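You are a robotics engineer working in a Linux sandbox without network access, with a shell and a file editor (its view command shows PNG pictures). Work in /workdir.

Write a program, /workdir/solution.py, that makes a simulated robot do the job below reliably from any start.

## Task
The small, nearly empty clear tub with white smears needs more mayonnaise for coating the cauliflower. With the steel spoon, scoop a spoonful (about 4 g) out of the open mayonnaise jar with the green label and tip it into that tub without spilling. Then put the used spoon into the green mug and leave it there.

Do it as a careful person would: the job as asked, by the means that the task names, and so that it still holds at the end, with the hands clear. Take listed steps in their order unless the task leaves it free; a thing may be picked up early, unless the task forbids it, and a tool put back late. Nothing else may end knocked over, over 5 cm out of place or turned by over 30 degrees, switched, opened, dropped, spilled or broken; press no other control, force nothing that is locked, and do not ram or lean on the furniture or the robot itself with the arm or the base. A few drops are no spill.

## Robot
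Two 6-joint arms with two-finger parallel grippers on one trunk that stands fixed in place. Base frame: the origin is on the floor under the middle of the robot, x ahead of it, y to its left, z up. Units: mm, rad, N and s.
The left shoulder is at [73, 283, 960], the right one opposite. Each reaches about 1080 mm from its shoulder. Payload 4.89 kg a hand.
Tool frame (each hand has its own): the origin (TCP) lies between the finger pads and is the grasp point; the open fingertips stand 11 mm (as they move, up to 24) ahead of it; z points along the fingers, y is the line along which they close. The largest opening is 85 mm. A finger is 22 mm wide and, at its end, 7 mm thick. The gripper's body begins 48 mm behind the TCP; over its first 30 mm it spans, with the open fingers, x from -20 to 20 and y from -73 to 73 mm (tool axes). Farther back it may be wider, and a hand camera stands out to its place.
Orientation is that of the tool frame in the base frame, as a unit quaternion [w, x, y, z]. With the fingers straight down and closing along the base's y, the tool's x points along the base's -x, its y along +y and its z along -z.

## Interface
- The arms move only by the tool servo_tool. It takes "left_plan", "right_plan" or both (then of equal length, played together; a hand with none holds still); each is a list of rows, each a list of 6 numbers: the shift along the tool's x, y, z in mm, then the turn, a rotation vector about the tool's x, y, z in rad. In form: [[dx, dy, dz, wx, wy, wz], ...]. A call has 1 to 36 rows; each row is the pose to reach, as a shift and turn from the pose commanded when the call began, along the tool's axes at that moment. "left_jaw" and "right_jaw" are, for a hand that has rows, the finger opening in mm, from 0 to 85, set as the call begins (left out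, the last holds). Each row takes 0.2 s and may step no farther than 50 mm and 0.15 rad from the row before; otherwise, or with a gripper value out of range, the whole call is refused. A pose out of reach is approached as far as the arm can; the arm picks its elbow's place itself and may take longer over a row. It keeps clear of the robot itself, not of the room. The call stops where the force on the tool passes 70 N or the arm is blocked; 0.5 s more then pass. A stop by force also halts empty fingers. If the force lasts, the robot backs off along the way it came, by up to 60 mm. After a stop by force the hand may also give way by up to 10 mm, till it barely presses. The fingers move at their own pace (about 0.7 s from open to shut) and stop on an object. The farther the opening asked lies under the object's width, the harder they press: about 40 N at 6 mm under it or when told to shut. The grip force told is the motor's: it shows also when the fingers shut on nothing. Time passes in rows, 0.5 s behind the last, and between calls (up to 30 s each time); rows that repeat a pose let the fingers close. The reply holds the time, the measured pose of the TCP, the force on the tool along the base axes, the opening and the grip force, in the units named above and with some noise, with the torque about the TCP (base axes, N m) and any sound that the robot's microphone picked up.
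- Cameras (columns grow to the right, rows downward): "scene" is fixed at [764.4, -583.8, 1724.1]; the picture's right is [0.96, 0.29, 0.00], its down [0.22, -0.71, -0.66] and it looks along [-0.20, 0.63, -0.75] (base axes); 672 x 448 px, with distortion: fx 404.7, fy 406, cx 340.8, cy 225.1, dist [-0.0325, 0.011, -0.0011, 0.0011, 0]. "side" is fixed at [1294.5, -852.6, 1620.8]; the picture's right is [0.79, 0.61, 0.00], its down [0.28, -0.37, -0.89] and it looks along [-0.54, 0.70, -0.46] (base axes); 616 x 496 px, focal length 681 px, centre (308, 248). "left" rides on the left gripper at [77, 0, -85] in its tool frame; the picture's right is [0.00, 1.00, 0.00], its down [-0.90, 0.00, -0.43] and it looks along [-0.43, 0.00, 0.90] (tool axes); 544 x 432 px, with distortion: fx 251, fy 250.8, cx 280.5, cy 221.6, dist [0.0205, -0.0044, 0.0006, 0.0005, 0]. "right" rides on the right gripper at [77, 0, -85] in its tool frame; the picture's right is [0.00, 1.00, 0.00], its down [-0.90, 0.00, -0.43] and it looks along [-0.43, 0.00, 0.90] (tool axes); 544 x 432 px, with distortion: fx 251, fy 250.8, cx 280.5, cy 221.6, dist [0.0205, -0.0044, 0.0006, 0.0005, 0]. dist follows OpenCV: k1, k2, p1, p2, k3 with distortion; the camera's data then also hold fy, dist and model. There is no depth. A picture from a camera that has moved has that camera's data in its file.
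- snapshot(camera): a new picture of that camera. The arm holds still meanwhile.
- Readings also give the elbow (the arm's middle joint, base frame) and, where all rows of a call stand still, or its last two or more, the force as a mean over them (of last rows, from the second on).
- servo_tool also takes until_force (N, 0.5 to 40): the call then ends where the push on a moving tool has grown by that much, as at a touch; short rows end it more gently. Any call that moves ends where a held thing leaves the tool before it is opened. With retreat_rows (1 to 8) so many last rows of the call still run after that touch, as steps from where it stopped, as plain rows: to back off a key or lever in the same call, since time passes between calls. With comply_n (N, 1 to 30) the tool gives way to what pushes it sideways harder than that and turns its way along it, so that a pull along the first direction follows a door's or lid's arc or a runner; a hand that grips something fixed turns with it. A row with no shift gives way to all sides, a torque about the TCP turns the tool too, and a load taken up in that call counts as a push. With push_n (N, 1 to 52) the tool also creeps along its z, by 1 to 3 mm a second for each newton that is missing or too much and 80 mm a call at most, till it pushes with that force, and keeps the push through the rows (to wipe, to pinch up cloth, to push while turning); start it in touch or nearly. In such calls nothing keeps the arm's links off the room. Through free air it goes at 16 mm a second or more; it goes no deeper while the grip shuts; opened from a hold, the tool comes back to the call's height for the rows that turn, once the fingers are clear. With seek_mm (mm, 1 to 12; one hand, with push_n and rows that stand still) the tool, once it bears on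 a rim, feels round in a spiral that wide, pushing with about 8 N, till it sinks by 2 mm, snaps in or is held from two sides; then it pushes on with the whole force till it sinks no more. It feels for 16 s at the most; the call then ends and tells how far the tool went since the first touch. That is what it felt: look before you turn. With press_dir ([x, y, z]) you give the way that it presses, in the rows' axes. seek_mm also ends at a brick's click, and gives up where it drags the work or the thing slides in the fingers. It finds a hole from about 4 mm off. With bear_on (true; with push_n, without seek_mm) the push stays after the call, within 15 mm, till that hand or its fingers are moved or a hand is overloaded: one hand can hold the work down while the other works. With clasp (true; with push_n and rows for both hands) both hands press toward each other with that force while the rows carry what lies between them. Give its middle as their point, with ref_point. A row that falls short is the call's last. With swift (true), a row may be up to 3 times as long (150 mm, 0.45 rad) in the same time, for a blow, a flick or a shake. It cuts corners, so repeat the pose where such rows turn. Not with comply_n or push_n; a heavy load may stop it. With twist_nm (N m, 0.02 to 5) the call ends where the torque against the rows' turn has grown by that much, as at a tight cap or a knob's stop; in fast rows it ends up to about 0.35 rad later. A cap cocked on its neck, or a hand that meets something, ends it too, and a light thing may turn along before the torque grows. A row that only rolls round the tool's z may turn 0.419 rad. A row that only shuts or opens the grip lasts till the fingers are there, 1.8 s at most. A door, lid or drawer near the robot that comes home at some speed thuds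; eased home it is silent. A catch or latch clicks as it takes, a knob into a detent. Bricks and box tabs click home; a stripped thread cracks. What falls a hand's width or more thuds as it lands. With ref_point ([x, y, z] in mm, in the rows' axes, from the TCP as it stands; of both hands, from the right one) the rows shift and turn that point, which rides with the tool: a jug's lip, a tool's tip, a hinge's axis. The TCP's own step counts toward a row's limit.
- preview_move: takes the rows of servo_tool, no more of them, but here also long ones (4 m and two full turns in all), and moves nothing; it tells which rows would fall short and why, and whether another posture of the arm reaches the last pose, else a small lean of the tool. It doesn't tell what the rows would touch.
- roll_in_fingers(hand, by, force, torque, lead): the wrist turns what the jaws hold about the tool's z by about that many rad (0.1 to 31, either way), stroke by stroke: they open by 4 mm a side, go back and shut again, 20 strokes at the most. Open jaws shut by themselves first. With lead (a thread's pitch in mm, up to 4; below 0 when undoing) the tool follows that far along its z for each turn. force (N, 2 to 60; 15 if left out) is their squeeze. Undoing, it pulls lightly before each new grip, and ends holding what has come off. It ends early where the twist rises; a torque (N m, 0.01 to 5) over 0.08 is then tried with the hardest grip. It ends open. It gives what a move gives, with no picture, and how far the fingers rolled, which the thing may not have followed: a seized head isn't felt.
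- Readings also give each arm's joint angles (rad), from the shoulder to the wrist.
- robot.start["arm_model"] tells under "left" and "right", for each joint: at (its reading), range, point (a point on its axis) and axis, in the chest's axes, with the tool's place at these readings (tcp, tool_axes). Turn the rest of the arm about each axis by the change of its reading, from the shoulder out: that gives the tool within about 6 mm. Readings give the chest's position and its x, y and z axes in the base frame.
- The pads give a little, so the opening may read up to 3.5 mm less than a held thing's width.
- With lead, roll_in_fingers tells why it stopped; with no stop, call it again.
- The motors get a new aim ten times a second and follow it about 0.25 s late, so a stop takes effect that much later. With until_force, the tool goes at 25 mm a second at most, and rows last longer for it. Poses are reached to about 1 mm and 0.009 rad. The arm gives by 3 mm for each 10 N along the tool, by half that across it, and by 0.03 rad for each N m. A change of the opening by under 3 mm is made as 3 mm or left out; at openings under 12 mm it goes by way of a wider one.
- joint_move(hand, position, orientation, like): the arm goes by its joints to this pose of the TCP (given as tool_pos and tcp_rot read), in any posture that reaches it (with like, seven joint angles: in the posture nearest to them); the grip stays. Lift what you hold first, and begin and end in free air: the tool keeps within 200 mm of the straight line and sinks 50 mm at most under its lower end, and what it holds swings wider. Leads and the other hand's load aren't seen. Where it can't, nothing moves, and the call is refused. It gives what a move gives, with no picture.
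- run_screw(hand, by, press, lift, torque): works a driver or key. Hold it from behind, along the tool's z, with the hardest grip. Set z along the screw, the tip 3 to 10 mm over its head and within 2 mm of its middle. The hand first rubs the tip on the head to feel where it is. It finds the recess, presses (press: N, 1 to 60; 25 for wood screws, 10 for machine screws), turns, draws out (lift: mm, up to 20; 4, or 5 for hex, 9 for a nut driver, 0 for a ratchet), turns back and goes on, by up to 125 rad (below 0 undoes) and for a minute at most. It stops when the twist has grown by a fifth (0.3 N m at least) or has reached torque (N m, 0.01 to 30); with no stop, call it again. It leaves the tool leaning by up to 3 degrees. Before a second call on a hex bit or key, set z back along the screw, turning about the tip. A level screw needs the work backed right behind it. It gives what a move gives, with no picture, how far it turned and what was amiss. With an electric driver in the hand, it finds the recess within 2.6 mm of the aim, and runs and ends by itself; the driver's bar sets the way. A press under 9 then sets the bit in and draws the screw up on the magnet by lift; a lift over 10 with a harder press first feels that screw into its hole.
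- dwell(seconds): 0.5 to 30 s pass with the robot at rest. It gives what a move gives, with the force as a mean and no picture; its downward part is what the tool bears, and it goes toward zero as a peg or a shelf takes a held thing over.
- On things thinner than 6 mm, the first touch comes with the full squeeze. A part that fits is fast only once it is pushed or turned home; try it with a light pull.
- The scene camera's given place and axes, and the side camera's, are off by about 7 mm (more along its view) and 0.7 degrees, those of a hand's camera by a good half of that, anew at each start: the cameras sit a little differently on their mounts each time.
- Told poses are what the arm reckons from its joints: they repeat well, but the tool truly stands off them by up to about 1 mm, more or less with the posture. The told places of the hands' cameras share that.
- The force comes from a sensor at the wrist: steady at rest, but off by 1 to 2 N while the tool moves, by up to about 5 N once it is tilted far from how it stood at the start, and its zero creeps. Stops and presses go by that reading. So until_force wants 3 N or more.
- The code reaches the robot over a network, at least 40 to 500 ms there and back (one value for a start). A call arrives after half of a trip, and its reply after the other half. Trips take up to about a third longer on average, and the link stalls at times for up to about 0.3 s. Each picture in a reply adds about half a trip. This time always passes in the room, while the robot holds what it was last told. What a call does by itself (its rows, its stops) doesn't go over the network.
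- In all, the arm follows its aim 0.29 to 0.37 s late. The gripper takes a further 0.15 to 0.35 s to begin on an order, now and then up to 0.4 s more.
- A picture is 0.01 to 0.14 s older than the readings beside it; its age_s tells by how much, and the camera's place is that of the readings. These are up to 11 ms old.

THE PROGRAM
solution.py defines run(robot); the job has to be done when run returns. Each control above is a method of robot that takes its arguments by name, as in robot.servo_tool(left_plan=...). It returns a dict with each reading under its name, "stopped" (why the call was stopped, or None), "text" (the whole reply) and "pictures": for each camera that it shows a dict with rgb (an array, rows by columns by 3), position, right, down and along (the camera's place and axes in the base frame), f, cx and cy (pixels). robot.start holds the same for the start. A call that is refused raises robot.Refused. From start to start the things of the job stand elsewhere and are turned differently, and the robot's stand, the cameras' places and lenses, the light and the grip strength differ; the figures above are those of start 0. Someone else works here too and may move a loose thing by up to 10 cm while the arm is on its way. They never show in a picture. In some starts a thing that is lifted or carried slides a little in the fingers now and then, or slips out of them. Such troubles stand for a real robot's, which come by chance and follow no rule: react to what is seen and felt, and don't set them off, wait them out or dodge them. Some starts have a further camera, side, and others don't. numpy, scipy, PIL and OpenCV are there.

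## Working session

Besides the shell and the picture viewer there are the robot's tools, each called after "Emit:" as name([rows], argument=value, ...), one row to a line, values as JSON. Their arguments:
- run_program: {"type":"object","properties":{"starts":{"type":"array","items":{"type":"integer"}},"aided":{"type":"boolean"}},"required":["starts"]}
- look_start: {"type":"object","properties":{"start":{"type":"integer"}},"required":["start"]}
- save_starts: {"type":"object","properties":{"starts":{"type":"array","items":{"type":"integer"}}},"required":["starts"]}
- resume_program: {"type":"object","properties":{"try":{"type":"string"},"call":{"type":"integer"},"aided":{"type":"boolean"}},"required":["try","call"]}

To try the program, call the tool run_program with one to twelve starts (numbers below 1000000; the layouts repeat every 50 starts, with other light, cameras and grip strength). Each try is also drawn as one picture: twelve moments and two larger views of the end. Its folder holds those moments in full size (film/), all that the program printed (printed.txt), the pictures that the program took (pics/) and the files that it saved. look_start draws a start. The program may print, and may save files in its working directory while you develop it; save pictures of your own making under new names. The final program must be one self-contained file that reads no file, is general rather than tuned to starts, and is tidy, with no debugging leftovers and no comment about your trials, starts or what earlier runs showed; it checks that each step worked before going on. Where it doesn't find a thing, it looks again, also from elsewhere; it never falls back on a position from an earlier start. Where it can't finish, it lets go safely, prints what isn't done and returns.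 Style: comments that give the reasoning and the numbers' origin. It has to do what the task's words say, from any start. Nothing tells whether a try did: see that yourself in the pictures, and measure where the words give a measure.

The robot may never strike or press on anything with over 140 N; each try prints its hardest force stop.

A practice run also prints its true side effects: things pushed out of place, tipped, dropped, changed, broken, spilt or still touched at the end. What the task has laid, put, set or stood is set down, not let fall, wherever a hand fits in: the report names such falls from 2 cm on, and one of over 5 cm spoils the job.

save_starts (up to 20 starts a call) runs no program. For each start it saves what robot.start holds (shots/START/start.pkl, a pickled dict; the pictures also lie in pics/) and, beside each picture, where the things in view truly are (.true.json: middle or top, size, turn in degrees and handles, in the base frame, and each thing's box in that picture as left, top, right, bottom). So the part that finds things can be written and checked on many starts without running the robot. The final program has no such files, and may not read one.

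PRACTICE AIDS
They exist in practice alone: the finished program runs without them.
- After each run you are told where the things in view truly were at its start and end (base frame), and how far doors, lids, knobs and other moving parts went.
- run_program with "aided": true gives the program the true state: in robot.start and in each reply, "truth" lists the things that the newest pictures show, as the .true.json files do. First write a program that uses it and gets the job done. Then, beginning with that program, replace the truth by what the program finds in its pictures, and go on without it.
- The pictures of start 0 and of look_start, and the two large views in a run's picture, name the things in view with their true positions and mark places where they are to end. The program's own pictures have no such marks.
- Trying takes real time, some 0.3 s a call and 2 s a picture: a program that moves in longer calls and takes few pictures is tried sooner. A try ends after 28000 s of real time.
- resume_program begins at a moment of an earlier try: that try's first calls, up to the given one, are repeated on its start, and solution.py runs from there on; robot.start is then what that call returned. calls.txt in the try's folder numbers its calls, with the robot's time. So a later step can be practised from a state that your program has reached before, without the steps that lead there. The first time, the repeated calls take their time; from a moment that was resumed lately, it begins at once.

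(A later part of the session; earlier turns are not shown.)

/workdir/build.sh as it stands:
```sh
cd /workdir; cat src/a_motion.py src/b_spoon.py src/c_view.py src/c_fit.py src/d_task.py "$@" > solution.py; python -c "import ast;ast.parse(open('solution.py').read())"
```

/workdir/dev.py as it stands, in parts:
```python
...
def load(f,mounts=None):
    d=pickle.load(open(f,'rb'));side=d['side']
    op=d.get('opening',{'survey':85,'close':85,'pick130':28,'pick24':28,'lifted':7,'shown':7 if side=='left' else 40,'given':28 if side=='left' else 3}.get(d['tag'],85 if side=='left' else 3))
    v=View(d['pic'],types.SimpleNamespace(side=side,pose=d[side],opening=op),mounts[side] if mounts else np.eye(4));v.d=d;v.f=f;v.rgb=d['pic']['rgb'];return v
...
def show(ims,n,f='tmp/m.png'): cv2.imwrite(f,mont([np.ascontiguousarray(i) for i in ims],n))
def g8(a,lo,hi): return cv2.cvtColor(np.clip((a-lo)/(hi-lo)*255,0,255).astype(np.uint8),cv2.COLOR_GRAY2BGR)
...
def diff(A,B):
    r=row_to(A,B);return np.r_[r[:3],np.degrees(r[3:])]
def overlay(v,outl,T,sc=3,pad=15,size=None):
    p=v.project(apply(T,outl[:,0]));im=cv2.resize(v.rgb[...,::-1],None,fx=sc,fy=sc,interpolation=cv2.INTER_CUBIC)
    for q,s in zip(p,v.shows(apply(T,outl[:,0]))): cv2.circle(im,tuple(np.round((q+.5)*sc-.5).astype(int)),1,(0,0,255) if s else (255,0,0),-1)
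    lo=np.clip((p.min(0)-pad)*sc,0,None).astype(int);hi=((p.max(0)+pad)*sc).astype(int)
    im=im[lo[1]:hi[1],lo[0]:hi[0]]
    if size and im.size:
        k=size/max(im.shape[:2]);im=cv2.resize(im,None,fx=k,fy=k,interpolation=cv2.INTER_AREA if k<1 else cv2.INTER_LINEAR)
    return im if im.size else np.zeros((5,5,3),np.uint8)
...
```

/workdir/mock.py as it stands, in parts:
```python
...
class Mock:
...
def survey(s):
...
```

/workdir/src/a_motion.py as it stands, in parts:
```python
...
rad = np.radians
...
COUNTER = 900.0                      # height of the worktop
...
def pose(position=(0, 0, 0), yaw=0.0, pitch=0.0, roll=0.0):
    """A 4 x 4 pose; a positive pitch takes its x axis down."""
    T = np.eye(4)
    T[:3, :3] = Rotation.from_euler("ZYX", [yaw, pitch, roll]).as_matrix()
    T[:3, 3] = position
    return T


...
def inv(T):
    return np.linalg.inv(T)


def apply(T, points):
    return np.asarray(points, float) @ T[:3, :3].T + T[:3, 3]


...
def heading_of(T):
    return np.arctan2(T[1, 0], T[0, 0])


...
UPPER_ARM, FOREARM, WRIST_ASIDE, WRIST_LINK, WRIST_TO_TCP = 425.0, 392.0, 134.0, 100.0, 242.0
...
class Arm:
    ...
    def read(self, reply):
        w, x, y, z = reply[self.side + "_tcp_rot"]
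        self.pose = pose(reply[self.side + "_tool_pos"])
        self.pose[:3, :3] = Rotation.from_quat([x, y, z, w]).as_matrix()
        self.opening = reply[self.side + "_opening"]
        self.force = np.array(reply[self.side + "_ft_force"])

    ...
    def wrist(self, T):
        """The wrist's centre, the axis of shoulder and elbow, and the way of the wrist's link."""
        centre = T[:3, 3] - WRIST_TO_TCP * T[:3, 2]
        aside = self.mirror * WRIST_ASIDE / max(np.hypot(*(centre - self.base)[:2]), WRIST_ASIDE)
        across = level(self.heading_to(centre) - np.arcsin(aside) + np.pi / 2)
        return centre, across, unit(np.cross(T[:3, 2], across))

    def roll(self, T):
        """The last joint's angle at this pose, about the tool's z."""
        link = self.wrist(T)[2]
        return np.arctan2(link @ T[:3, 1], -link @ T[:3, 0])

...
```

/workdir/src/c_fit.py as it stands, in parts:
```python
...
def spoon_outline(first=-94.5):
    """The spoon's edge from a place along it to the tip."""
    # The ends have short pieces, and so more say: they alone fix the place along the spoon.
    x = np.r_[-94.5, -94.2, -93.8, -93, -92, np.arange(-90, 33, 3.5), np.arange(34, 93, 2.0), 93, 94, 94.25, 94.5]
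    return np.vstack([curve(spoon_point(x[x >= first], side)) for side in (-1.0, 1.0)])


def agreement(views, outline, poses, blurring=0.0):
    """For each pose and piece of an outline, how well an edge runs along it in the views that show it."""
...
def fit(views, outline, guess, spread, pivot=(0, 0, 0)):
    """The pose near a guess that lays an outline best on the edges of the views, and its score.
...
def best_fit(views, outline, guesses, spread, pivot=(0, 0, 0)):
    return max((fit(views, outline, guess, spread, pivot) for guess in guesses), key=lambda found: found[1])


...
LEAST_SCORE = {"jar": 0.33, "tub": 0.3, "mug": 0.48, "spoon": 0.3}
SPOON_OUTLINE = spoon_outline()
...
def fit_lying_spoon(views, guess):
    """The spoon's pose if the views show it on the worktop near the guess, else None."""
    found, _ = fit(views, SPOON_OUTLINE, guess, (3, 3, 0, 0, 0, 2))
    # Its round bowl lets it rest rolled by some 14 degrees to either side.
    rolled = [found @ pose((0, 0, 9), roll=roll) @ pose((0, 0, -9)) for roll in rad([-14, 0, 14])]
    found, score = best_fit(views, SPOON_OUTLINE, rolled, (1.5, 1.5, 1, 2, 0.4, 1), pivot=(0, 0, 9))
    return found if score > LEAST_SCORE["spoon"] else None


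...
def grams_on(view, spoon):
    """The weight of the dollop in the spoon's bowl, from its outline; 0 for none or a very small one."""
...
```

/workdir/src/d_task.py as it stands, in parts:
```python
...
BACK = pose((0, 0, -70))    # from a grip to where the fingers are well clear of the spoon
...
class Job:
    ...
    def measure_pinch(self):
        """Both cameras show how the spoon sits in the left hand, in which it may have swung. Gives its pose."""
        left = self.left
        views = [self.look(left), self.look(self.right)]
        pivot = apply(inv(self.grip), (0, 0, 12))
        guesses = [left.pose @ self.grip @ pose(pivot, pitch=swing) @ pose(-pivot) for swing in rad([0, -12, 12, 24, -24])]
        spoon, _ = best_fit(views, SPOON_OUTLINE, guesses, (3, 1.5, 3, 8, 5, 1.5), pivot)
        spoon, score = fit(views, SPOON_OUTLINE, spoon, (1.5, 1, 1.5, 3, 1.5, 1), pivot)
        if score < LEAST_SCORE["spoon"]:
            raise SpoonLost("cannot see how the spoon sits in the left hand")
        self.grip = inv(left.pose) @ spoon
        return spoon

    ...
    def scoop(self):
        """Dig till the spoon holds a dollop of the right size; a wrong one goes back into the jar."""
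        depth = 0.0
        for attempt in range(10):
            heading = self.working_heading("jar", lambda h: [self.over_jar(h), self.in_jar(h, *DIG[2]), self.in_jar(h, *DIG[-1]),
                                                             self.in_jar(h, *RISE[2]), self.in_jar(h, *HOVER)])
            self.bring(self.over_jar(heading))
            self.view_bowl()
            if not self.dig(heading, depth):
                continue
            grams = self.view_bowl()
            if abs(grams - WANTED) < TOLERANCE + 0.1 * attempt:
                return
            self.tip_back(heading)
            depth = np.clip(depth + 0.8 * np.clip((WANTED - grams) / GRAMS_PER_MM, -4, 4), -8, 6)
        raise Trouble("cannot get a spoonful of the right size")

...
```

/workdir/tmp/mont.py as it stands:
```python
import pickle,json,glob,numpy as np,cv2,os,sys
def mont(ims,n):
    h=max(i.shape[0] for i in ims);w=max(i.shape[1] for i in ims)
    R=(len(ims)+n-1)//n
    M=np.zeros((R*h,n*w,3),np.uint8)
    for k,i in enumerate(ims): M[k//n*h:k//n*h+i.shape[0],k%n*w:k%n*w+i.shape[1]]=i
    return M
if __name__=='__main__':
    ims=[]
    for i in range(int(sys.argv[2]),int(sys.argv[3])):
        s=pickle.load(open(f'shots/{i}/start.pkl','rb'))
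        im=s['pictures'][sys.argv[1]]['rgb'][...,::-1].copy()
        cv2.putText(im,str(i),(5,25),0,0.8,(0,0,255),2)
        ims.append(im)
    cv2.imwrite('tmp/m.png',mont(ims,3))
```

```bash
cd /workdir; grep -h "measurepinch.*best\|jaw right 0\|jaw left 0\|offer\|RAISE" runs/02[347]*/diag.txt | cut -c1-150; cat > t17.py <<'EOF'
from dev import *
ims=[]
for run in sys.argv[1:]:
    fs=sorted(glob.glob(run+'/v*measurepinch*'))[-2:]
    d=pickle.load(open(fs[0],'rb'));V=[load(f,d['mounts']) for f in fs]
    g=d['grip'];pivot=apply(inv(g),(0,0,12));S0=d['left']@g
    guesses = [S0 @ pose(pivot, pitch=swing) @ pose(-pivot) for swing in rad([0, -12, 12, 24, -24])]
    S,sc=best_fit(V,SPOON_OUTLINE,guesses,(3, 1.5, 3, 8, 5, 1.5),pivot)
    print(run,sc,diff(S0,S),[agreement([v],SPOON_OUTLINE,S[None]).sum().round(2) for v in V],'roll',np.degrees(np.arcsin(S[2,1])).round(),np.degrees(np.arcsin(S0[2,1])).round())
    ims+=[overlay(v,SPOON_OUTLINE,S,4,size=380) for v in V]
show(ims,4)
EOF
python t17.py runs/024_start9 runs/023_start4 runs/024_start1 runs/024_start8
```

```text
   74 jaw left 0 -> 6.4 [0.  0.1 0.6]
   86 offer [662.5 400.  945.4] heading 29 pitch 28
   92 v14_handover-measurepinch_right.pkl best 148 0.37 [660.8 401.  945.2] [-0.3  1.6 -0.6  4.   1.  -1.2]
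  102 jaw right 0 -> 3.6 [-1.2 -2.7  0. ]
   71 RAISE SpoonLost ('the spoon is not where it was',) ['pick_up']
  109 jaw left 0 -> 6.5 [-0.2  0.2 -0.3]
  126 offer [695.5 440.  945.4] heading 44 pitch 28
  132 v18_handover-measurepinch_right.pkl best 148 0.37 [694.6 439.4 944.6] [-0.4 -0.5 -1.   0.4 -1.4 -0.4]
  143 jaw right 0 -> 3.6 [ 1.3 -0.4  4.6]
   78 jaw left 0 -> 6.4 [ 0.3 -0.2 -1.2]
   85 offer [713.5 440.  945.4] heading 43 pitch 28
   92 v14_handover-measurepinch_right.pkl best 148 0.39 [711.6 434.  940.2] [-2.9 -3.6 -6.8 -9.2  4.4  2.7]
  102 jaw right 0 -> 3.5 [3.  1.9 3.4]
   85 jaw left 0 -> 6.5 [0. 0. 0.]
   97 offer [757.  280.  945.4] heading 50 pitch 28
  102 v14_handover-measurepinch_right.pkl best 148 0.31 [756.2 279.4 942.5] [ 0.8 -0.1 -3.5  0.5 -1.8  0.1]
  113 jaw right 0 -> 3.6 [-0.6  0.5  1.9]
  465 RAISE Trouble ('the dollop does not stay on the spoon',) []
   77 jaw left 0 -> 6.4 [-0.1  0.3 -0.3]
   87 offer [683.5 440.  945.4] heading 29 pitch 28
   93 v14_handover-measurepinch_right.pkl best 148 0.42 [682.3 440.8 945.2] [-0.2  0.6 -0.7  1.3 -0.3 -0.9]
  104 jaw right 0 -> 3.5 [ 1.6 -0.1 -2.2]
   86 jaw left 0 -> 6.4 [ 0.1  0.1 -0.7]
   95 offer [713.5 360.  945.4] heading 55 pitch 28
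  101 v14_handover-measurepinch_right.pkl best 148 0.36 [717.  360.1 945.4] [  1.6  -3.    1.  -14.5   0.7   0.4]
  113 jaw right 0 -> 3.2 [-3.8  6.6  1.1]
   81 jaw left 0 -> 6.5 [ 0.5 -0.9 -0.4]
   88 offer [755.5 280.  945.4] heading 50 pitch 28
   94 v14_handover-measurepinch_right.pkl best 148 0.30 [760.5 278.4 944. ] [  2.9  -4.8  -0.  -17.8  -0.9   0.9]
  104 jaw right 0 -> 3.0 [1.8 0.6 0.3]
   59 RAISE SpoonLost ('the spoon is not where it was',) ['pick_up']
   92 jaw left 0 -> 6.4 [0.2 0.4 0.6]
  105 offer [634.  480.  971.8] heading 62 pitch 48
  111 v18_handover-measurepinch_right.pkl best 148 0.35 [631.  476.4 972.4] [-2.9  0.1 -2.9 -9.6  2.8  1. ]
  120 jaw right 0 -> 3.6 [ 1.4 -1.2  0.8]
  165 RAISE Trouble ('no clear way for the right arm',) ['bring', 'travel']
   74 jaw left 0 -> 6.5 [ 0.6  0.3 -0.2]
   85 offer [713.5 280.  945.4] heading 22 pitch 28
   90 v14_handover-measurepinch_right.pkl best 148 0.31 [712.1 280.6 942.3] [ 0.9  0.9 -3.5 -2.  -2.4 -1.4]
  100 jaw right 0 -> 3.7 [2.6 0.5 1. ]
  155 RAISE Trouble ('no clear way for the right arm',) ['bring', 'travel']
   62 jaw left 0 -> 6.5 [-0.4 -0.6  0.3]
   71 offer [712.  360.  945.4] heading 25 pitch 28
   77 v14_handover-measurepinch_right.pkl best 148 0.41 [710.7 360.6 944. ] [-0.4  1.5 -1.6  3.  -0.1 -0.8]
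   87 jaw right 0 -> 3.6 [-0.2  0.   1. ]
runs/024_start9 0.30024729019305196 [  2.9  -4.8  -0.  -17.8  -0.9   0.9] [np.float64(0.35), np.float64(0.27)] roll -15.0 -0.0
runs/023_start4 0.37355318732381987 [-0.3  1.6 -0.6  4.   1.  -1.2] [np.float64(0.49), np.float64(0.31)] roll 3.0 -0.0
runs/024_start1 0.3920719768090334 [-2.9 -3.6 -6.8 -9.2  4.4  2.7] [np.float64(0.41), np.float64(0.38)] roll -7.0 -0.0
runs/024_start8 0.3571471698141739 [  1.6  -3.    1.  -14.5   0.7   0.4] [np.float64(0.36), np.float64(0.36)] roll -13.0 -0.0
```

View /workdir/tmp/m.png

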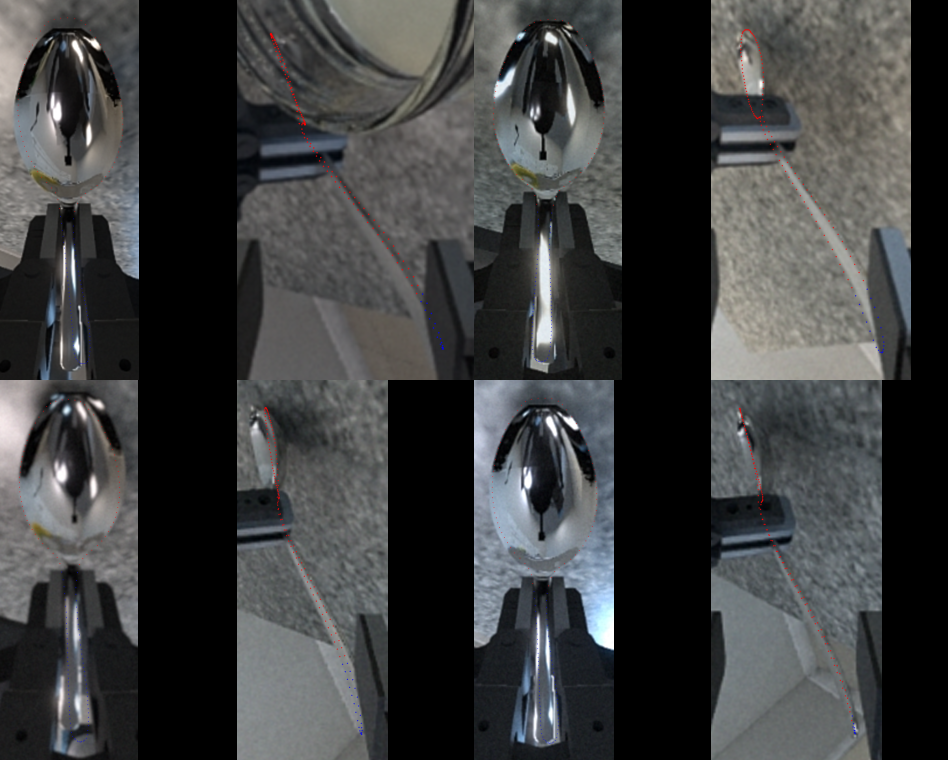

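```bash
cd /workdir; python - <<'EOF'
s=open('src/d_task.py').read()
s=s.replace("guesses, (3, 1.5, 3, 8, 5, 1.5), pivot)","guesses, (3, 1.5, 3, 4, 5, 1.5), pivot)")
s=s.replace("spoon, (1.5, 1, 1.5, 3, 1.5, 1), pivot)\n        if score < LEAST_SCORE[\"spoon\"]:","spoon, (1.5, 1, 1.5, 2, 1.5, 1), pivot)\n        # The fingers hide a part of it from both cameras.\n        if score < 0.75 * LEAST_SCORE[\"spoon\"]:")
s=s.replace("depth + 0.8 * np.clip(","depth + 0.6 * np.clip(")
open('src/d_task.py','w').write(s)
s=open('src/c_fit.py').read()
s=s.replace("found, _ = fit(views, SPOON_OUTLINE, guess, (3, 3, 0, 0, 0, 2))","found, _ = fit(views, SPOON_OUTLINE, pose(np.r_[guess[:2, 3], COUNTER], heading_of(guess)), (3, 3, 0, 0, 0, 2))")
open('src/c_fit.py','w').write(s)
EOF
bash build.sh src/z_dev.py
```

```text
(no output)
```

Emit:
run_program(starts=[10,11,12,13,14,15,16,17,18,19,20,21], aided=true)

```text
start 10: the program ran to its end; ended at 245 s after 99 calls; force stops 0; side effects: none; picture: runs/028_start10/film.png
truly, at the start (base frame, mm): spoon middle [638.0, 428.0, 909.0], turned -83.0 degrees; vegan mayonnaise jar middle [665.0, 159.0, 963.0], turned 26.0 degrees; mayonnaise tub middle [670.0, -18.0, 920.0], turned 17.0 degrees; mug middle [628.0, -212.0, 947.0], turned 122.0 degrees
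truly, at the end (base frame, mm): spoon middle [611.0, -235.0, 982.0], turned 18.0 degrees; vegan mayonnaise jar middle [665.0, 159.0, 963.0], turned 26.0 degrees; mayonnaise tub middle [670.0, -18.0, 920.0], turned 17.0 degrees; mug middle [628.0, -212.0, 947.0], turned 122.0 degrees
truly, parts that move: kitchen scale tare button slides from 0 (shut) to 2 (open) mm: -0 at the start, -0 to -0 on the way, -0 at the end; top left drawer unit drawer slides from 0 (shut) to 475 (open) mm: 0 at the start, 0 to 0 on the way, 0 at the end; second left drawer unit drawer slides from 0 (shut) to 475 (open) mm: 0 at the start, 0 to 0 on the way, 0 at the end
g5.5 g3.3 g5.5

start 11: the program ran to its end; ended at 396 s after 158 calls; force stops 0; side effects: none; picture: runs/028_start11/film.png
truly, at the start (base frame, mm): spoon middle [752.0, 489.0, 909.0], turned 113.0 degrees; vegan mayonnaise jar middle [722.0, 227.0, 963.0], turned 77.0 degrees; mayonnaise tub middle [651.0, 48.0, 920.0], turned 1.0 degrees; mug middle [746.0, -295.0, 947.0], turned -94.0 degrees
truly, at the end (base frame, mm): spoon middle [721.0, -282.0, 982.0], turned 11.0 degrees; vegan mayonnaise jar middle [722.0, 227.0, 963.0], turned 77.0 degrees; mayonnaise tub middle [651.0, 48.0, 920.0], turned 1.0 degrees; mug middle [746.0, -295.0, 947.0], turned -94.0 degrees
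truly, parts that move: kitchen scale tare button slides from 0 (shut) to 2 (open) mm: -0 at the start, -0 to -0 on the way, -0 at the end; top left drawer unit drawer slides from 0 (shut) to 475 (open) mm: 0 at the start, 0 to 0 on the way, 0 at the end; second left drawer unit drawer slides from 0 (shut) to 475 (open) mm: 0 at the start, 0 to 0 on the way, 0 at the end; third left drawer unit drawer slides from 0 (shut) to 475 (open) mm: 0 at the start, 0 to 0 on the way, 0 at the end
Taking the spoon again: the spoon slipped out of the left hand.
g5.4 g3.1 g2.4 g5.5 g3.0 g3.1

start 12: the program ran to its end; ended at 227 s after 84 calls; force stops 0; side effects: none; picture: runs/028_start12/film.png
truly, at the start (base frame, mm): spoon middle [689.0, 337.0, 909.0], turned 96.0 degrees; vegan mayonnaise jar middle [659.0, 64.0, 963.0], turned -173.0 degrees; mayonnaise tub middle [721.0, -165.0, 920.0], turned -159.0 degrees; mug middle [746.0, -353.0, 947.0], turned -124.0 degrees
truly, at the end (base frame, mm): spoon middle [729.0, -340.0, 983.0], turned 11.0 degrees; vegan mayonnaise jar middle [659.0, 64.0, 963.0], turned -173.0 degrees; mayonnaise tub middle [721.0, -165.0, 920.0], turned -159.0 degrees; mug middle [746.0, -353.0, 947.0], turned -124.0 degrees
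truly, parts that move: kitchen scale tare button slides from 0 (shut) to 2 (open) mm: -0 at the start, -0 to -0 on the way, -0 at the end; top left drawer unit drawer slides from 0 (shut) to 475 (open) mm: 0 at the start, 0 to 0 on the way, 0 at the end; second left drawer unit drawer slides from 0 (shut) to 475 (open) mm: 0 at the start, 0 to 0 on the way, 0 at the end
g4.5 g4.6

start 13: the program ran to its end; ended at 193 s after 84 calls; force stops 0; side effects: none; picture: runs/028_start13/film.png
truly, at the start (base frame, mm): spoon middle [799.0, 413.0, 909.0], turned 98.0 degrees; vegan mayonnaise jar middle [750.0, 208.0, 963.0], turned -49.0 degrees; mayonnaise tub middle [731.0, -41.0, 920.0], turned 83.0 degrees; mug middle [716.0, -339.0, 947.0], turned -177.0 degrees
truly, at the end (base frame, mm): spoon middle [700.0, -342.0, 989.0], turned 6.0 degrees; vegan mayonnaise jar middle [750.0, 208.0, 963.0], turned -49.0 degrees; mayonnaise tub middle [731.0, -41.0, 920.0], turned 82.0 degrees; mug middle [716.0, -339.0, 947.0], turned -177.0 degrees
truly, parts that move: kitchen scale tare button slides from 0 (shut) to 2 (open) mm: -0 at the start, -0 to -0 on the way, -0 at the end; top left drawer unit drawer slides from 0 (shut) to 475 (open) mm: 0 at the start, 0 to 0 on the way, 0 at the end; second left drawer unit drawer slides from 0 (shut) to 475 (open) mm: 0 at the start, 0 to 0 on the way, 0 at the end; cooker oven dial turns from 0 (shut) to 260 (open) degrees: 0 at the start, 0 to 0 on the way, 0 at the end; third left drawer unit drawer slides from 0 (shut) to 475 (open) mm: 0 at the start, 0 to 0 on the way, 0 at the end
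g3.7 g4.0

start 14: the program ran to its end; ended at 277 s after 112 calls; force stops 0; side effects: none; picture: runs/028_start14/film.png
truly, at the start (base frame, mm): spoon middle [681.0, 430.0, 909.0], turned 137.0 degrees; vegan mayonnaise jar middle [729.0, 143.0, 963.0], turned 100.0 degrees; mayonnaise tub middle [693.0, -26.0, 920.0], turned 95.0 degrees; mug middle [666.0, -186.0, 947.0], turned -6.0 degrees
truly, at the end (base frame, mm): spoon middle [623.0, -194.0, 982.0], turned 22.0 degrees; vegan mayonnaise jar middle [729.0, 143.0, 963.0], turned 100.0 degrees; mayonnaise tub middle [693.0, -26.0, 920.0], turned 95.0 degrees; mug middle [666.0, -186.0, 947.0], turned -6.0 degrees
truly, parts that move: kitchen scale tare button slides from 0 (shut) to 2 (open) mm: -0 at the start, -0 to -0 on the way, -0 at the end; top left drawer unit drawer slides from 0 (shut) to 475 (open) mm: 0 at the start, 0 to 0 on the way, 0 at the end
g3.2 g7.9 g3.2 g3.2

start 15: the program ran to its end; ended at 432 s after 170 calls; force stops 0; side effects: none; picture: runs/028_start15/film.png
truly, at the start (base frame, mm): spoon middle [788.0, 276.0, 909.0], turned 124.0 degrees; vegan mayonnaise jar middle [799.0, 65.0, 963.0], turned 156.0 degrees; mayonnaise tub middle [713.0, -137.0, 920.0], turned 82.0 degrees; mug middle [703.0, -327.0, 947.0], turned 15.0 degrees
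truly, at the end (base frame, mm): spoon middle [653.0, -335.0, 988.0], turned 12.0 degrees; vegan mayonnaise jar middle [799.0, 65.0, 963.0], turned 156.0 degrees; mayonnaise tub middle [713.0, -137.0, 920.0], turned 82.0 degrees; mug middle [703.0, -327.0, 947.0], turned 15.0 degrees
truly, parts that move: kitchen scale tare button slides from 0 (shut) to 2 (open) mm: -0 at the start, -0 to -0 on the way, -0 at the end; top left drawer unit drawer slides from 0 (shut) to 475 (open) mm: 0 at the start, 0 to 0 on the way, 0 at the end; second left drawer unit drawer slides from 0 (shut) to 475 (open) mm: 0 at the start, 0 to 0 on the way, 0 at the end
Taking the spoon again: the spoon hangs askew in the left hand.
Taking the spoon again: the spoon hangs askew in the left hand.
g2.5 g2.6 g3.9 g3.5

start 16: the program ran to its end; ended at 296 s after 97 calls; force stops 0; side effects: none; picture: runs/028_start16/film.png
truly, at the start (base frame, mm): spoon middle [711.0, 233.0, 909.0], turned -116.0 degrees; vegan mayonnaise jar middle [696.0, 65.0, 963.0], turned 125.0 degrees; mayonnaise tub middle [602.0, -222.0, 920.0], turned -159.0 degrees; mug middle [754.0, -458.0, 947.0], turned -165.0 degrees
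truly, at the end (base frame, mm): spoon middle [738.0, -451.0, 987.0], turned -4.0 degrees; vegan mayonnaise jar middle [696.0, 65.0, 963.0], turned 125.0 degrees; mayonnaise tub middle [602.0, -222.0, 920.0], turned -159.0 degrees; mug middle [754.0, -458.0, 947.0], turned -165.0 degrees
truly, parts that move: kitchen scale tare button slides from 0 (shut) to 2 (open) mm: -0 at the start, -0 to -0 on the way, -0 at the end; top left drawer unit drawer slides from 0 (shut) to 475 (open) mm: 0 at the start, 0 to 0 on the way, 0 at the end; cooker oven dial turns from 0 (shut) to 260 (open) degrees: 0 at the start, 0 to 0 on the way, 0 at the end
g4.4 g3.9 g4.6 g3.8

start 17: the program ran to its end; ended at 242 s after 102 calls; force stops 0; side effects: none; picture: runs/028_start17/film.png
truly, at the start (base frame, mm): spoon middle [655.0, 467.0, 909.0], turned -96.0 degrees; vegan mayonnaise jar middle [747.0, 159.0, 963.0], turned -86.0 degrees; mayonnaise tub middle [703.0, -20.0, 920.0], turned -112.0 degrees; mug middle [642.0, -238.0, 947.0], turned 87.0 degrees
truly, at the end (base frame, mm): spoon middle [608.0, -264.0, 989.0], turned 15.0 degrees; vegan mayonnaise jar middle [747.0, 159.0, 963.0], turned -86.0 degrees; mayonnaise tub middle [703.0, -20.0, 920.0], turned -112.0 degrees; mug middle [642.0, -238.0, 947.0], turned 87.0 degrees
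truly, parts that move: kitchen scale tare button slides from 0 (shut) to 2 (open) mm: -0 at the start, -0 to -0 on the way, -0 at the end; top left drawer unit drawer slides from 0 (shut) to 475 (open) mm: 0 at the start, 0 to 0 on the way, 0 at the end; second left drawer unit drawer slides from 0 (shut) to 475 (open) mm: 0 at the start, 0 to 0 on the way, 0 at the end; third left drawer unit drawer slides from 0 (shut) to 475 (open) mm: 0 at the start, 0 to 0 on the way, 0 at the end; cooker oven dial turns from 0 (shut) to 260 (open) degrees: 0 at the start, 0 to 0 on the way, 0 at the end
Taking the spoon again: the spoon slipped out of the left hand.
g3.5 g3.3

start 18: the program ran to its end; ended at 350 s after 139 calls; force stops 0; side effects: none; picture: runs/028_start18/film.png
truly, at the start (base frame, mm): spoon middle [703.0, 443.0, 909.0], turned -54.0 degrees; vegan mayonnaise jar middle [627.0, 149.0, 963.0], turned 83.0 degrees; mayonnaise tub middle [645.0, -75.0, 920.0], turned -93.0 degrees; mug middle [598.0, -244.0, 947.0], turned 135.0 degrees
truly, at the end (base frame, mm): spoon middle [578.0, -267.0, 989.0], turned 15.0 degrees; vegan mayonnaise jar middle [627.0, 149.0, 963.0], turned 83.0 degrees; mayonnaise tub middle [645.0, -75.0, 920.0], turned -93.0 degrees; mug middle [598.0, -244.0, 947.0], turned 135.0 degrees
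truly, parts that move: kitchen scale tare button slides from 0 (shut) to 2 (open) mm: -0 at the start, -0 to -0 on the way, -0 at the end; top left drawer unit drawer slides from 0 (shut) to 475 (open) mm: 0 at the start, 0 to 0 on the way, 0 at the end; cooker oven dial turns from 0 (shut) to 260 (open) degrees: 0 at the start, 0 to 0 on the way, 0 at the end; second left drawer unit drawer slides from 0 (shut) to 475 (open) mm: 0 at the start, 0 to 0 on the way, 0 at the end; cooker front right knob turns from 180 (shut) to 0 (open) degrees: 180 at the start, 180 to 180 on the way, 180 at the end
Taking the spoon again: the spoon slipped out of the left hand.
Taking the spoon again: the spoon slipped out of the left hand.
Taking the spoon again: the spoon slipped out of the left hand.
g4.4 g4.4

start 19: the program ran to its end; ended at 249 s after 98 calls; force stops 0; side effects: none; picture: runs/028_start19/film.png
truly, at the start (base frame, mm): spoon middle [583.0, 349.0, 909.0], turned 52.0 degrees; vegan mayonnaise jar middle [592.0, 158.0, 963.0], turned -13.0 degrees; mayonnaise tub middle [620.0, -37.0, 920.0], turned 68.0 degrees; mug middle [606.0, -251.0, 947.0], turned -73.0 degrees
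truly, at the end (base frame, mm): spoon middle [569.0, -245.0, 989.0], turned 19.0 degrees; vegan mayonnaise jar middle [592.0, 158.0, 963.0], turned -13.0 degrees; mayonnaise tub middle [620.0, -37.0, 920.0], turned 68.0 degrees; mug middle [606.0, -251.0, 947.0], turned -73.0 degrees
truly, parts that move: kitchen scale tare button slides from 0 (shut) to 2 (open) mm: -0 at the start, -0 to -0 on the way, -0 at the end; top left drawer unit drawer slides from 0 (shut) to 475 (open) mm: 0 at the start, 0 to 0 on the way, 0 at the end; second left drawer unit drawer slides from 0 (shut) to 475 (open) mm: 0 at the start, 0 to 0 on the way, 0 at the end
g3.1 g3.6 g3.6

start 20: the program ran to its end; ended at 205 s after 85 calls; force stops 0; side effects: none; picture: runs/028_start20/film.png
truly, at the start (base frame, mm): spoon middle [697.0, 273.0, 909.0], turned -41.0 degrees; vegan mayonnaise jar middle [750.0, 97.0, 963.0], turned -167.0 degrees; mayonnaise tub middle [718.0, -165.0, 920.0], turned 110.0 degrees; mug middle [658.0, -342.0, 947.0], turned 7.0 degrees
truly, at the end (base frame, mm): spoon middle [613.0, -347.0, 983.0], turned 4.0 degrees; vegan mayonnaise jar middle [750.0, 97.0, 963.0], turned -167.0 degrees; mayonnaise tub middle [718.0, -165.0, 920.0], turned 110.0 degrees; mug middle [658.0, -342.0, 947.0], turned 7.0 degrees
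truly, parts that move: kitchen scale tare button slides from 0 (shut) to 2 (open) mm: -0 at the start, -0 to -0 on the way, -0 at the end; top left drawer unit drawer slides from 0 (shut) to 475 (open) mm: 0 at the start, 0 to 0 on the way, 0 at the end
g4.2 g4.5

start 21: the program ran to its end; ended at 268 s after 110 calls; force stops 0; side effects: none; picture: runs/028_start21/film.png
truly, at the start (base frame, mm): spoon middle [678.0, 255.0, 909.0], turned 61.0 degrees; vegan mayonnaise jar middle [805.0, 152.0, 963.0], turned -85.0 degrees; mayonnaise tub middle [779.0, -147.0, 920.0], turned -70.0 degrees; mug middle [873.0, -435.0, 947.0], turned 95.0 degrees
truly, at the end (base frame, mm): spoon middle [842.0, -449.0, 987.0], turned 0.0 degrees; vegan mayonnaise jar middle [805.0, 152.0, 963.0], turned -85.0 degrees; mayonnaise tub middle [779.0, -147.0, 920.0], turned -70.0 degrees; mug middle [873.0, -435.0, 947.0], turned 95.0 degrees
truly, parts that move: kitchen scale tare button slides from 0 (shut) to 2 (open) mm: -0 at the start, -0 to -0 on the way, -0 at the end; top left drawer unit drawer slides from 0 (shut) to 475 (open) mm: 0 at the start, 0 to 0 on the way, 0 at the end; second left drawer unit drawer slides from 0 (shut) to 475 (open) mm: 0 at the start, 0 to 0 on the way, 0 at the end; top right drawer unit drawer slides from 0 (shut) to 475 (open) mm: 0 at the start, 0 to 0 on the way, 0 at the end
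Taking the spoon again: the spoon is not where it was.
g3.1 g3.4 g2.6
```

```bash
cd /workdir; cat > t13.py <<'EOF'
from dev import *
import dev
ims=[];ld=dev.light_disc;last=[0]
def o2(im,m,r):
    x=ld(im,m,r);last[0]=(x,im);return x
dev.light_disc=o2
for f in sys.argv[1:]:
    d=pickle.load(open(f,'rb'));v=load(f,d['mounts'])
    spoon=d['right']@d['grip'];pivot=apply(inv(d['grip']),(0,0,0))
    spoon,sc=best_fit([v],spoon_outline(-40),[spoon@pose(pivot,y)@pose(-pivot) for y in rad([0,-6,6])],(4,2,.3,1,.2,2),pivot)
    g=grams_on(v,spoon);(r,s),im=last[0]
    im=cv2.resize(g8(im,im.min(),im.max()),None,fx=1.3,fy=1.3)
    cv2.circle(im,(78,78),int(1.3*r),(0,0,255),1)
    nm=f.split('/')[1][1:3]+'.'+f.split('/')[1][9:]+f.split('/')[2][:3]+f.split('/')[2][4]
    cv2.putText(im,nm,(2,12),0,.45,(0,255,255),1);cv2.putText(im,'%.1f %.2f %.1f'%(r*.8,s,g),(2,150),0,.45,(0,255,255),1);ims.append(im)
show(ims,min(len(ims),10))
EOF
python t13.py runs/028_start{10,14,16,21,11}/v*viewbowl*; grep -v "survey_left\|grams\|disc" runs/028_start15/diag.txt | cut -c1-160 | head -42
```

```text
   33 survey edge 619.0 925.0 {'mug': array([ 685.9, -332.9]), 'jar': array([798. ,  63.7]), 'tub': array([ 713.2, -138.2])} [788.1 276.3] 125
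   58 v11_pickup_left.pkl fit 148 0.55 [788.3 275.6 900. ] [-0.7  0.2  0.   0.   0.   0.3]
   58 v11_pickup_left.pkl best 148 0.56 [788.2 275.5 900.3] [0.  0.2 0.3 1.3 0.1 0.1]
   61 v12_pickup_left.pkl fit 148 0.65 [788.5 275.5 900. ] [-0.2 -0.2  0.   0.   0.  -0.2]
   61 v12_pickup_left.pkl best 148 0.65 [788.4 275.5 900.1] [ 0.   0.   0.1  0.1 -0.1  0. ]
   65 stopped ['pick_up'] stopped in row 11 (left hand): the force on the tool changed by as much as was asked; the commanded pose now lies on the row's line, a
   69 jaw left 0 -> 6.5 [-0.1  0.   0.2]
   71 low_way 14
   78 offer [754.  280.  945.4] heading 35 pitch 28
   83 v14_handover-measurepinch_right.pkl best 148 0.34 [751.8 280.7 942.1] [ 0.1  1.5 -3.5 -2.5 -2.2 -1.3]
   83 v14_handover-measurepinch_right.pkl fit 148 0.34 [751.6 280.8 942. ] [ 0.   0.2 -0.1 -0.1 -0.1 -0.2]
   87 v16_handover-measurepinch_right.pkl best 148 0.30 [753.9 279.6 945.1] [ 0.3  0.6 -0.5  0.2 -0.1 -0.6]
   87 v16_handover-measurepinch_right.pkl fit 148 0.30 [753.9 279.7 945. ] [ 0.1  0.  -0.1 -0.1  0.  -0. ]
   87 RAISE SpoonLost ('the spoon hangs askew in the left hand',) ['hand_over']
   91 jaw right 40.0 -> 40.3 [-1.2 -0.4  0.5]
   98 stopped ['release'] stopped in row 21 (left hand): the force on the tool changed by as much as was asked; the commanded pose now lies on the row's line, a
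  101 jaw left 28.0 -> 28.1 [-0.5 -0.1 -0.1]
  104 jaw left 28.1 -> 28.1 [-0.5  0.4 -0.1]
  119 v18_findspoon_left.pkl fit 148 0.47 [755.7 277.7 900. ] [-1.3  0.5  0.   0.   0.   0.9]
  119 v18_findspoon_left.pkl best 148 0.47 [755.7 277.7 899.6] [ 0.1  0.  -0.4  0.4 -0.2  0.1]
  128 v19_pickup_left.pkl fit 148 0.45 [754.2 277.3 900. ] [-1.5  0.6  0.   0.   0.  -0.4]
  128 v19_pickup_left.pkl best 148 0.48 [754.1 277.3 901.8] [-0.1  0.   1.8  0.5  0.5  0.1]
  132 v20_pickup_left.pkl fit 148 0.55 [754.1 277.9 900. ] [ 0.4  0.6  0.   0.   0.  -0.1]
  132 v20_pickup_left.pkl best 148 0.55 [754.  277.8 899.6] [-0.1 -0.1 -0.4 -0.3  0.2 -0. ]
  136 stopped ['pick_up'] stopped in row 11 (left hand): the force on the tool changed by as much as was asked; the commanded pose now lies on the row's line, a
  140 jaw left 0 -> 6.5 [-0.3  0.4 -0.1]
  141 low_way 1
  146 offer [754.  280.  945.4] heading 35 pitch 28
  151 v22_handover-measurepinch_right.pkl best 148 0.35 [751.1 280.5 942.9] [ 0.2  1.5 -3.  -3.  -2.3 -1.7]
  151 v22_handover-measurepinch_right.pkl fit 148 0.35 [751.1 280.5 942.9] [ 0.   0.  -0.  -0.1 -0.  -0. ]
  155 v24_handover-measurepinch_right.pkl best 148 0.30 [753.8 279.8 945. ] [-0.4  0.5 -0.6  2.9 -0.2 -0.2]
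  155 v24_handover-measurepinch_right.pkl fit 148 0.29 [753.8 279.9 945. ] [-0.   0.   0.   0.1 -0.  -0. ]
  155 RAISE SpoonLost ('the spoon hangs askew in the left hand',) ['hand_over']
  159 jaw right 40.0 -> 40.3 [-0.6 -0.2  0.9]
  166 stopped ['release'] stopped in row 21 (left hand): the force on the tool changed by as much as was asked; the commanded pose now lies on the row's line, a
  168 jaw left 28.0 -> 28.1 [-0.2  0.3  0.2]
  172 jaw left 28.1 -> 28.1 [-0.8 -0.1 -0.7]
  186 v26_findspoon_left.pkl fit 148 0.48 [756.2 278.8 900. ] [-1.1 -0.1  0.   0.   0.   1.1]
  186 v26_findspoon_left.pkl best 148 0.48 [756.2 278.6 899.8] [-0.1 -0.2 -0.2 -0.7 -0.2 -0. ]
  196 v27_pickup_left.pkl fit 148 0.50 [754.6 278.5 900. ] [-1.3  1.   0.   0.   0.  -0.7]
  196 v27_pickup_left.pkl best 148 0.51 [754.9 278.3 900.6] [ 0.1 -0.4  0.6 -2.1 -0.  -0. ]
  199 v28_pickup_left.pkl fit 148 0.55 [754.5 278.6 900. ] [-0.1  0.5  0.   0.   0.   0.5]
```

View /workdir/tmp/m.png

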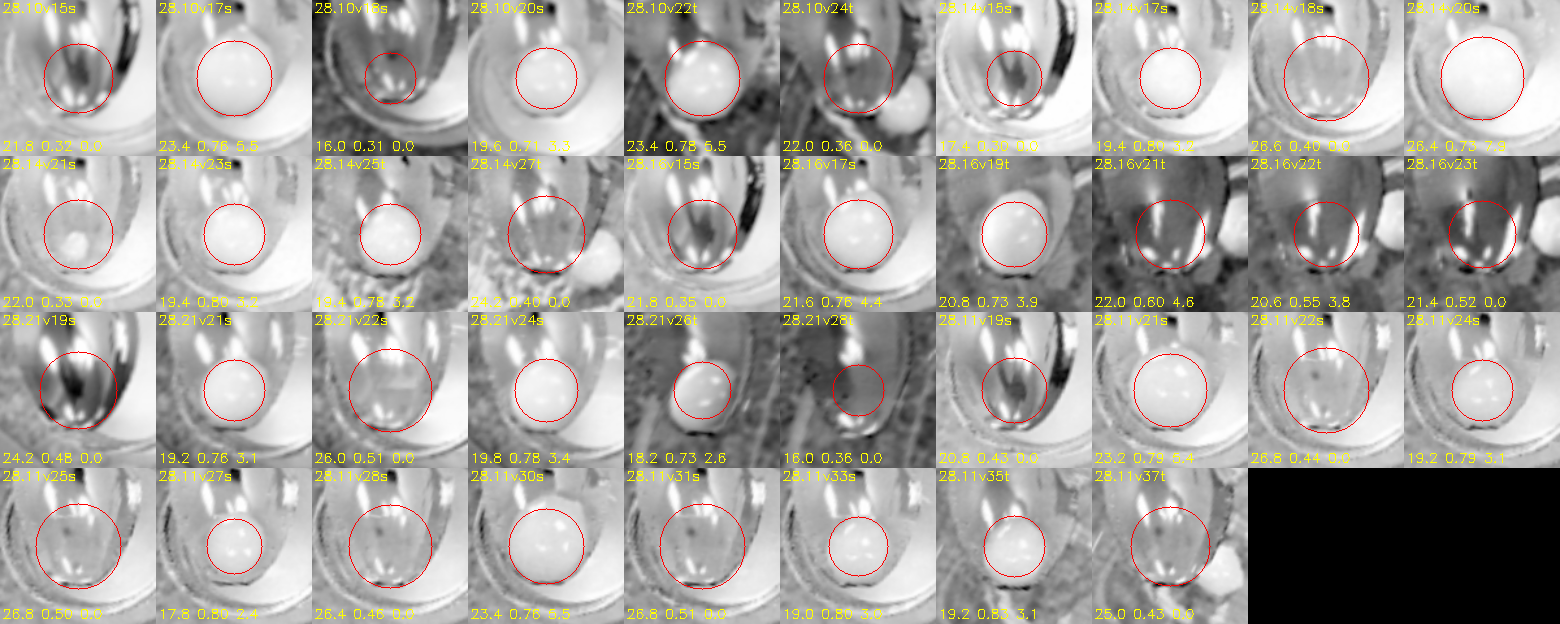

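```bash
cd /workdir; cat > t16.py <<'EOF'
from dev import *
import dev
C='tmp/bowls.pk'
cache=pickle.load(open(C,'rb'))
fs=sorted(glob.glob('runs/02[3478]_start*/v*viewbowl*')+glob.glob('runs/0[3-9]*_start*/v*viewbowl*'));V={}
for f in fs:
    d=pickle.load(open(f,'rb'));v=V[f]=load(f,d['mounts'])
    if f not in cache:
        spoon=d['right']@d['grip'];pivot=apply(inv(d['grip']),(0,0,0))
        cache[f]=best_fit([v],spoon_outline(-40),[spoon@pose(pivot,y)@pose(-pivot) for y in rad([0,-6,6])],(4,2,.3,1,.2,2),pivot)[0]
pickle.dump(cache,open(C,'wb'))
ld=dev.light_disc;R={}
def l2(im,m,r):
    out=[]
    for k in (1,15,23,31):
        x=ld(cv2.morphologyEx(im,cv2.MORPH_OPEN,cv2.getStructuringElement(cv2.MORPH_ELLIPSE,(k,k))),m,r);out.append((x[1],x[0]*.8))
    R[f]=out;return x
dev.light_disc=l2
for f in fs: grams_on(V[f],cache[f])
A=np.array([R[f] for f in fs]);np.set_printoptions(precision=2)
full=A[:,2,0]>0.58
for k in range(4):
    print(k,'empty top',np.sort(A[~full,k,0])[-6:],'full low',np.sort(A[full,k,0])[:6],'size diff',(A[full,k,1]-A[full,0,1]).mean().round(2),(A[full,k,1]-A[full,0,1]).std().round(2))
print(len(fs),full.sum())
for f,a in zip(fs,A):
    if 0.47<a[2,0]<0.68 or (a[2,0]>.58 and abs(a[2,1]-a[0,1])>0.7): print(f[5:30],a.T.ravel())
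EOF
python t16.py
cat > t14.py <<'EOF'
import sys
sys.argv=['x','0']
src=open('mock.py').read().split("for i in range(40):")[0]
exec(src)
m=Mock(15,rng,0);job=Job(m);job.survey()
d=pickle.load(open('runs/028_start15/v16_handover-measurepinch_right.pkl','rb'))
L=job.left
for T in (d['left'],d['left']@BACK):
    c,a,l=L.wrist(T);print(np.linalg.norm(c-WRIST_LINK*l+WRIST_ASIDE*a-L.base),T[:3,2]@a,L.roll(T))
EOF
python t14.py
```

```text
0 empty top [0.51 0.51 0.52 0.52 0.55 0.6 ] full low [0.54 0.62 0.63 0.67 0.68 0.69] size diff 0.0 0.0
1 empty top [0.46 0.47 0.49 0.5  0.52 0.53] full low [0.55 0.65 0.66 0.7  0.72 0.73] size diff 0.78 0.8
2 empty top [0.47 0.47 0.48 0.49 0.5  0.51] full low [0.58 0.65 0.7  0.73 0.73 0.74] size diff 1.01 0.92
3 empty top [0.46 0.47 0.48 0.48 0.5  0.53] full low [0.56 0.68 0.72 0.73 0.74 0.74] size diff 1.08 0.91
147 80
023_start4/v22_tipout-vie [ 0.75  0.82  0.83  0.83 20.6  22.4  22.8  22.8 ]
024_start0/v23_tipout-vie [ 0.78  0.83  0.84  0.85 20.8  21.8  21.8  21.8 ]
024_start1/v17_scoop-view [ 0.73  0.76  0.77  0.77 22.6  23.8  24.   24.  ]
024_start1/v20_scoop-view [ 0.73  0.73  0.76  0.77 17.6  18.2  18.4  18.4 ]
024_start1/v23_scoop-view [ 0.74  0.74  0.76  0.78 20.2  20.4  21.2  21.  ]
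024_start1/v25_tipout-vie [ 0.75  0.78  0.8   0.81 20.4  21.4  21.4  21.4 ]
024_start2/v20_scoop-view [ 0.76  0.77  0.79  0.8  17.6  17.2  18.4  18.4 ]
024_start2/v24_scoop-view [ 0.44  0.52  0.51  0.45 26.8  16.   16.   16.  ]
024_start2/v27_scoop-view [ 0.51  0.53  0.5   0.48 16.   16.   16.   16.  ]
024_start2/v31_tipout-vie [ 0.68  0.75  0.76  0.77 18.   20.8  21.2  21.2 ]
024_start2/v32_scoop-view [ 0.79  0.8   0.83  0.84 19.   19.8  20.   20.  ]
024_start2/v36_tipout-vie [ 0.69  0.76  0.78  0.79 20.2  23.   23.2  23.4 ]
024_start2/v41_tipout-vie [ 0.63  0.65  0.65  0.68 19.4  21.4  23.2  23.8 ]
024_start3/v17_scoop-view [ 0.77  0.78  0.79  0.81 20.2  20.8  21.4  21.4 ]
024_start3/v19_tipout-vie [ 0.7   0.74  0.78  0.79 20.4  21.   21.8  21.6 ]
024_start3/v20_scoop-view [ 0.78  0.8   0.82  0.83 20.2  20.8  21.4  21.4 ]
024_start3/v24_tipout-vie [ 0.7   0.78  0.79  0.79 21.4  22.8  23.   23.  ]
024_start3/v25_scoop-view [ 0.79  0.79  0.81  0.82 21.2  21.8  22.2  22.2 ]
024_start3/v27_scoop-view [ 0.78  0.78  0.8   0.81 21.4  21.8  22.4  22.4 ]
024_start8/v17_scoop-view [ 0.79  0.81  0.82  0.83 23.   24.4  24.6  24.6 ]
024_start8/v25_tipout-vie [ 0.74  0.77  0.78  0.79 19.4  20.8  20.8  20.6 ]
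024_start8/v27_tipout-vie [ 0.5   0.46  0.49  0.48 17.   17.8  17.6  17.8 ]
024_start9/v18_scoop-view [ 0.5   0.49  0.47  0.45 26.4  26.8  26.8  26.8 ]
024_start9/v20_scoop-view [ 0.75  0.79  0.82  0.83 19.   21.2  21.   21.  ]
024_start9/v22_tipout-vie [ 0.76  0.81  0.82  0.83 19.4  21.4  21.4  21.4 ]
027_start4/v21_viewbowl_l [ 0.79  0.8   0.81  0.82 23.2  24.4  24.2  24.2 ]
027_start6/v17_viewbowl_l [ 0.77  0.8   0.81  0.81 19.8  20.8  20.8  20.8 ]
027_start6/v23_viewbowl_l [ 0.79  0.83  0.83  0.84 18.2  19.4  19.4  19.4 ]
027_start6/v26_viewbowl_l [ 0.78  0.82  0.83  0.83 20.6  21.4  21.4  21.4 ]
027_start6/v29_viewbowl_l [ 0.79  0.82  0.83  0.84 22.6  23.4  23.4  23.6 ]
027_start6/v32_viewbowl_l [ 0.76  0.78  0.79  0.81 21.4  22.   22.2  22.2 ]
028_start10/v17_scoop-vie [ 0.76  0.78  0.79  0.79 23.4  24.6  24.6  24.6 ]
028_start10/v20_scoop-vie [ 0.71  0.74  0.77  0.77 19.6  21.   21.4  21.6 ]
028_start11/v21_scoop-vie [ 0.79  0.84  0.85  0.85 23.2  24.8  25.   25.  ]
028_start11/v24_scoop-vie [ 0.79  0.81  0.82  0.83 19.2  19.8  20.   20.  ]
028_start11/v30_scoop-vie [ 0.76  0.79  0.8   0.81 23.4  25.2  25.2  25.2 ]
028_start12/v19_tipout-vi [ 0.75  0.81  0.82  0.83 22.   22.6  22.8  22.8 ]
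028_start12/v21_tipout-vi [ 0.54  0.55  0.58  0.56 16.   16.2  16.2  16.2 ]
028_start13/v17_scoop-vie [ 0.76  0.82  0.83  0.83 20.4  21.8  21.8  21.8 ]
028_start13/v19_tipout-vi [ 0.7   0.79  0.81  0.81 21.   23.   23.   22.8 ]
028_start14/v23_scoop-vie [ 0.8   0.82  0.83  0.84 19.4  20.   20.2  20.  ]
028_start15/v36_scoop-vie [ 0.78  0.78  0.79  0.79 18.2  19.   19.2  19.4 ]
028_start15/v37_scoop-vie [ 0.48  0.45  0.48  0.53 16.   16.   16.6  16.4 ]
028_start15/v41_tipout-vi [ 0.62  0.66  0.7   0.72 20.   23.2  23.8  24.  ]
028_start16/v17_scoop-vie [ 0.76  0.78  0.79  0.8  21.6  22.8  22.4  23.  ]
028_start16/v19_tipout-vi [ 0.73  0.73  0.76  0.76 20.8  24.2  24.6  24.6 ]
028_start17/v21_scoop-vie [ 0.72  0.78  0.8   0.81 20.   20.8  20.8  21.  ]
028_start17/v23_tipout-vi [ 0.77  0.82  0.82  0.83 19.6  21.2  21.2  21.2 ]
028_start18/v31_tipout-vi [ 0.79  0.83  0.83  0.84 21.6  22.4  22.4  22.6 ]
028_start19/v20_scoop-vie [ 0.77  0.79  0.8   0.82 20.2  21.   21.2  21.2 ]
028_start19/v22_tipout-vi [ 0.77  0.81  0.81  0.82 20.2  21.2  21.4  21.4 ]
028_start20/v19_tipout-vi [ 0.67  0.7   0.73  0.73 21.8  22.4  22.6  22.8 ]
028_start21/v21_scoop-vie [ 0.76  0.76  0.8   0.81 19.2  20.   20.4  20.4 ]
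028_start21/v24_scoop-vie [ 0.78  0.78  0.81  0.82 19.8  20.2  21.   20.8 ]
028_start21/v26_tipout-vi [ 0.73  0.72  0.73  0.74 18.2  18.2  21.6  21.6 ]
775.367559583717 -0.21980268088244634 2.6525584489893594
825.5661895383244 -0.21134546445912905 2.6688353715163955
```

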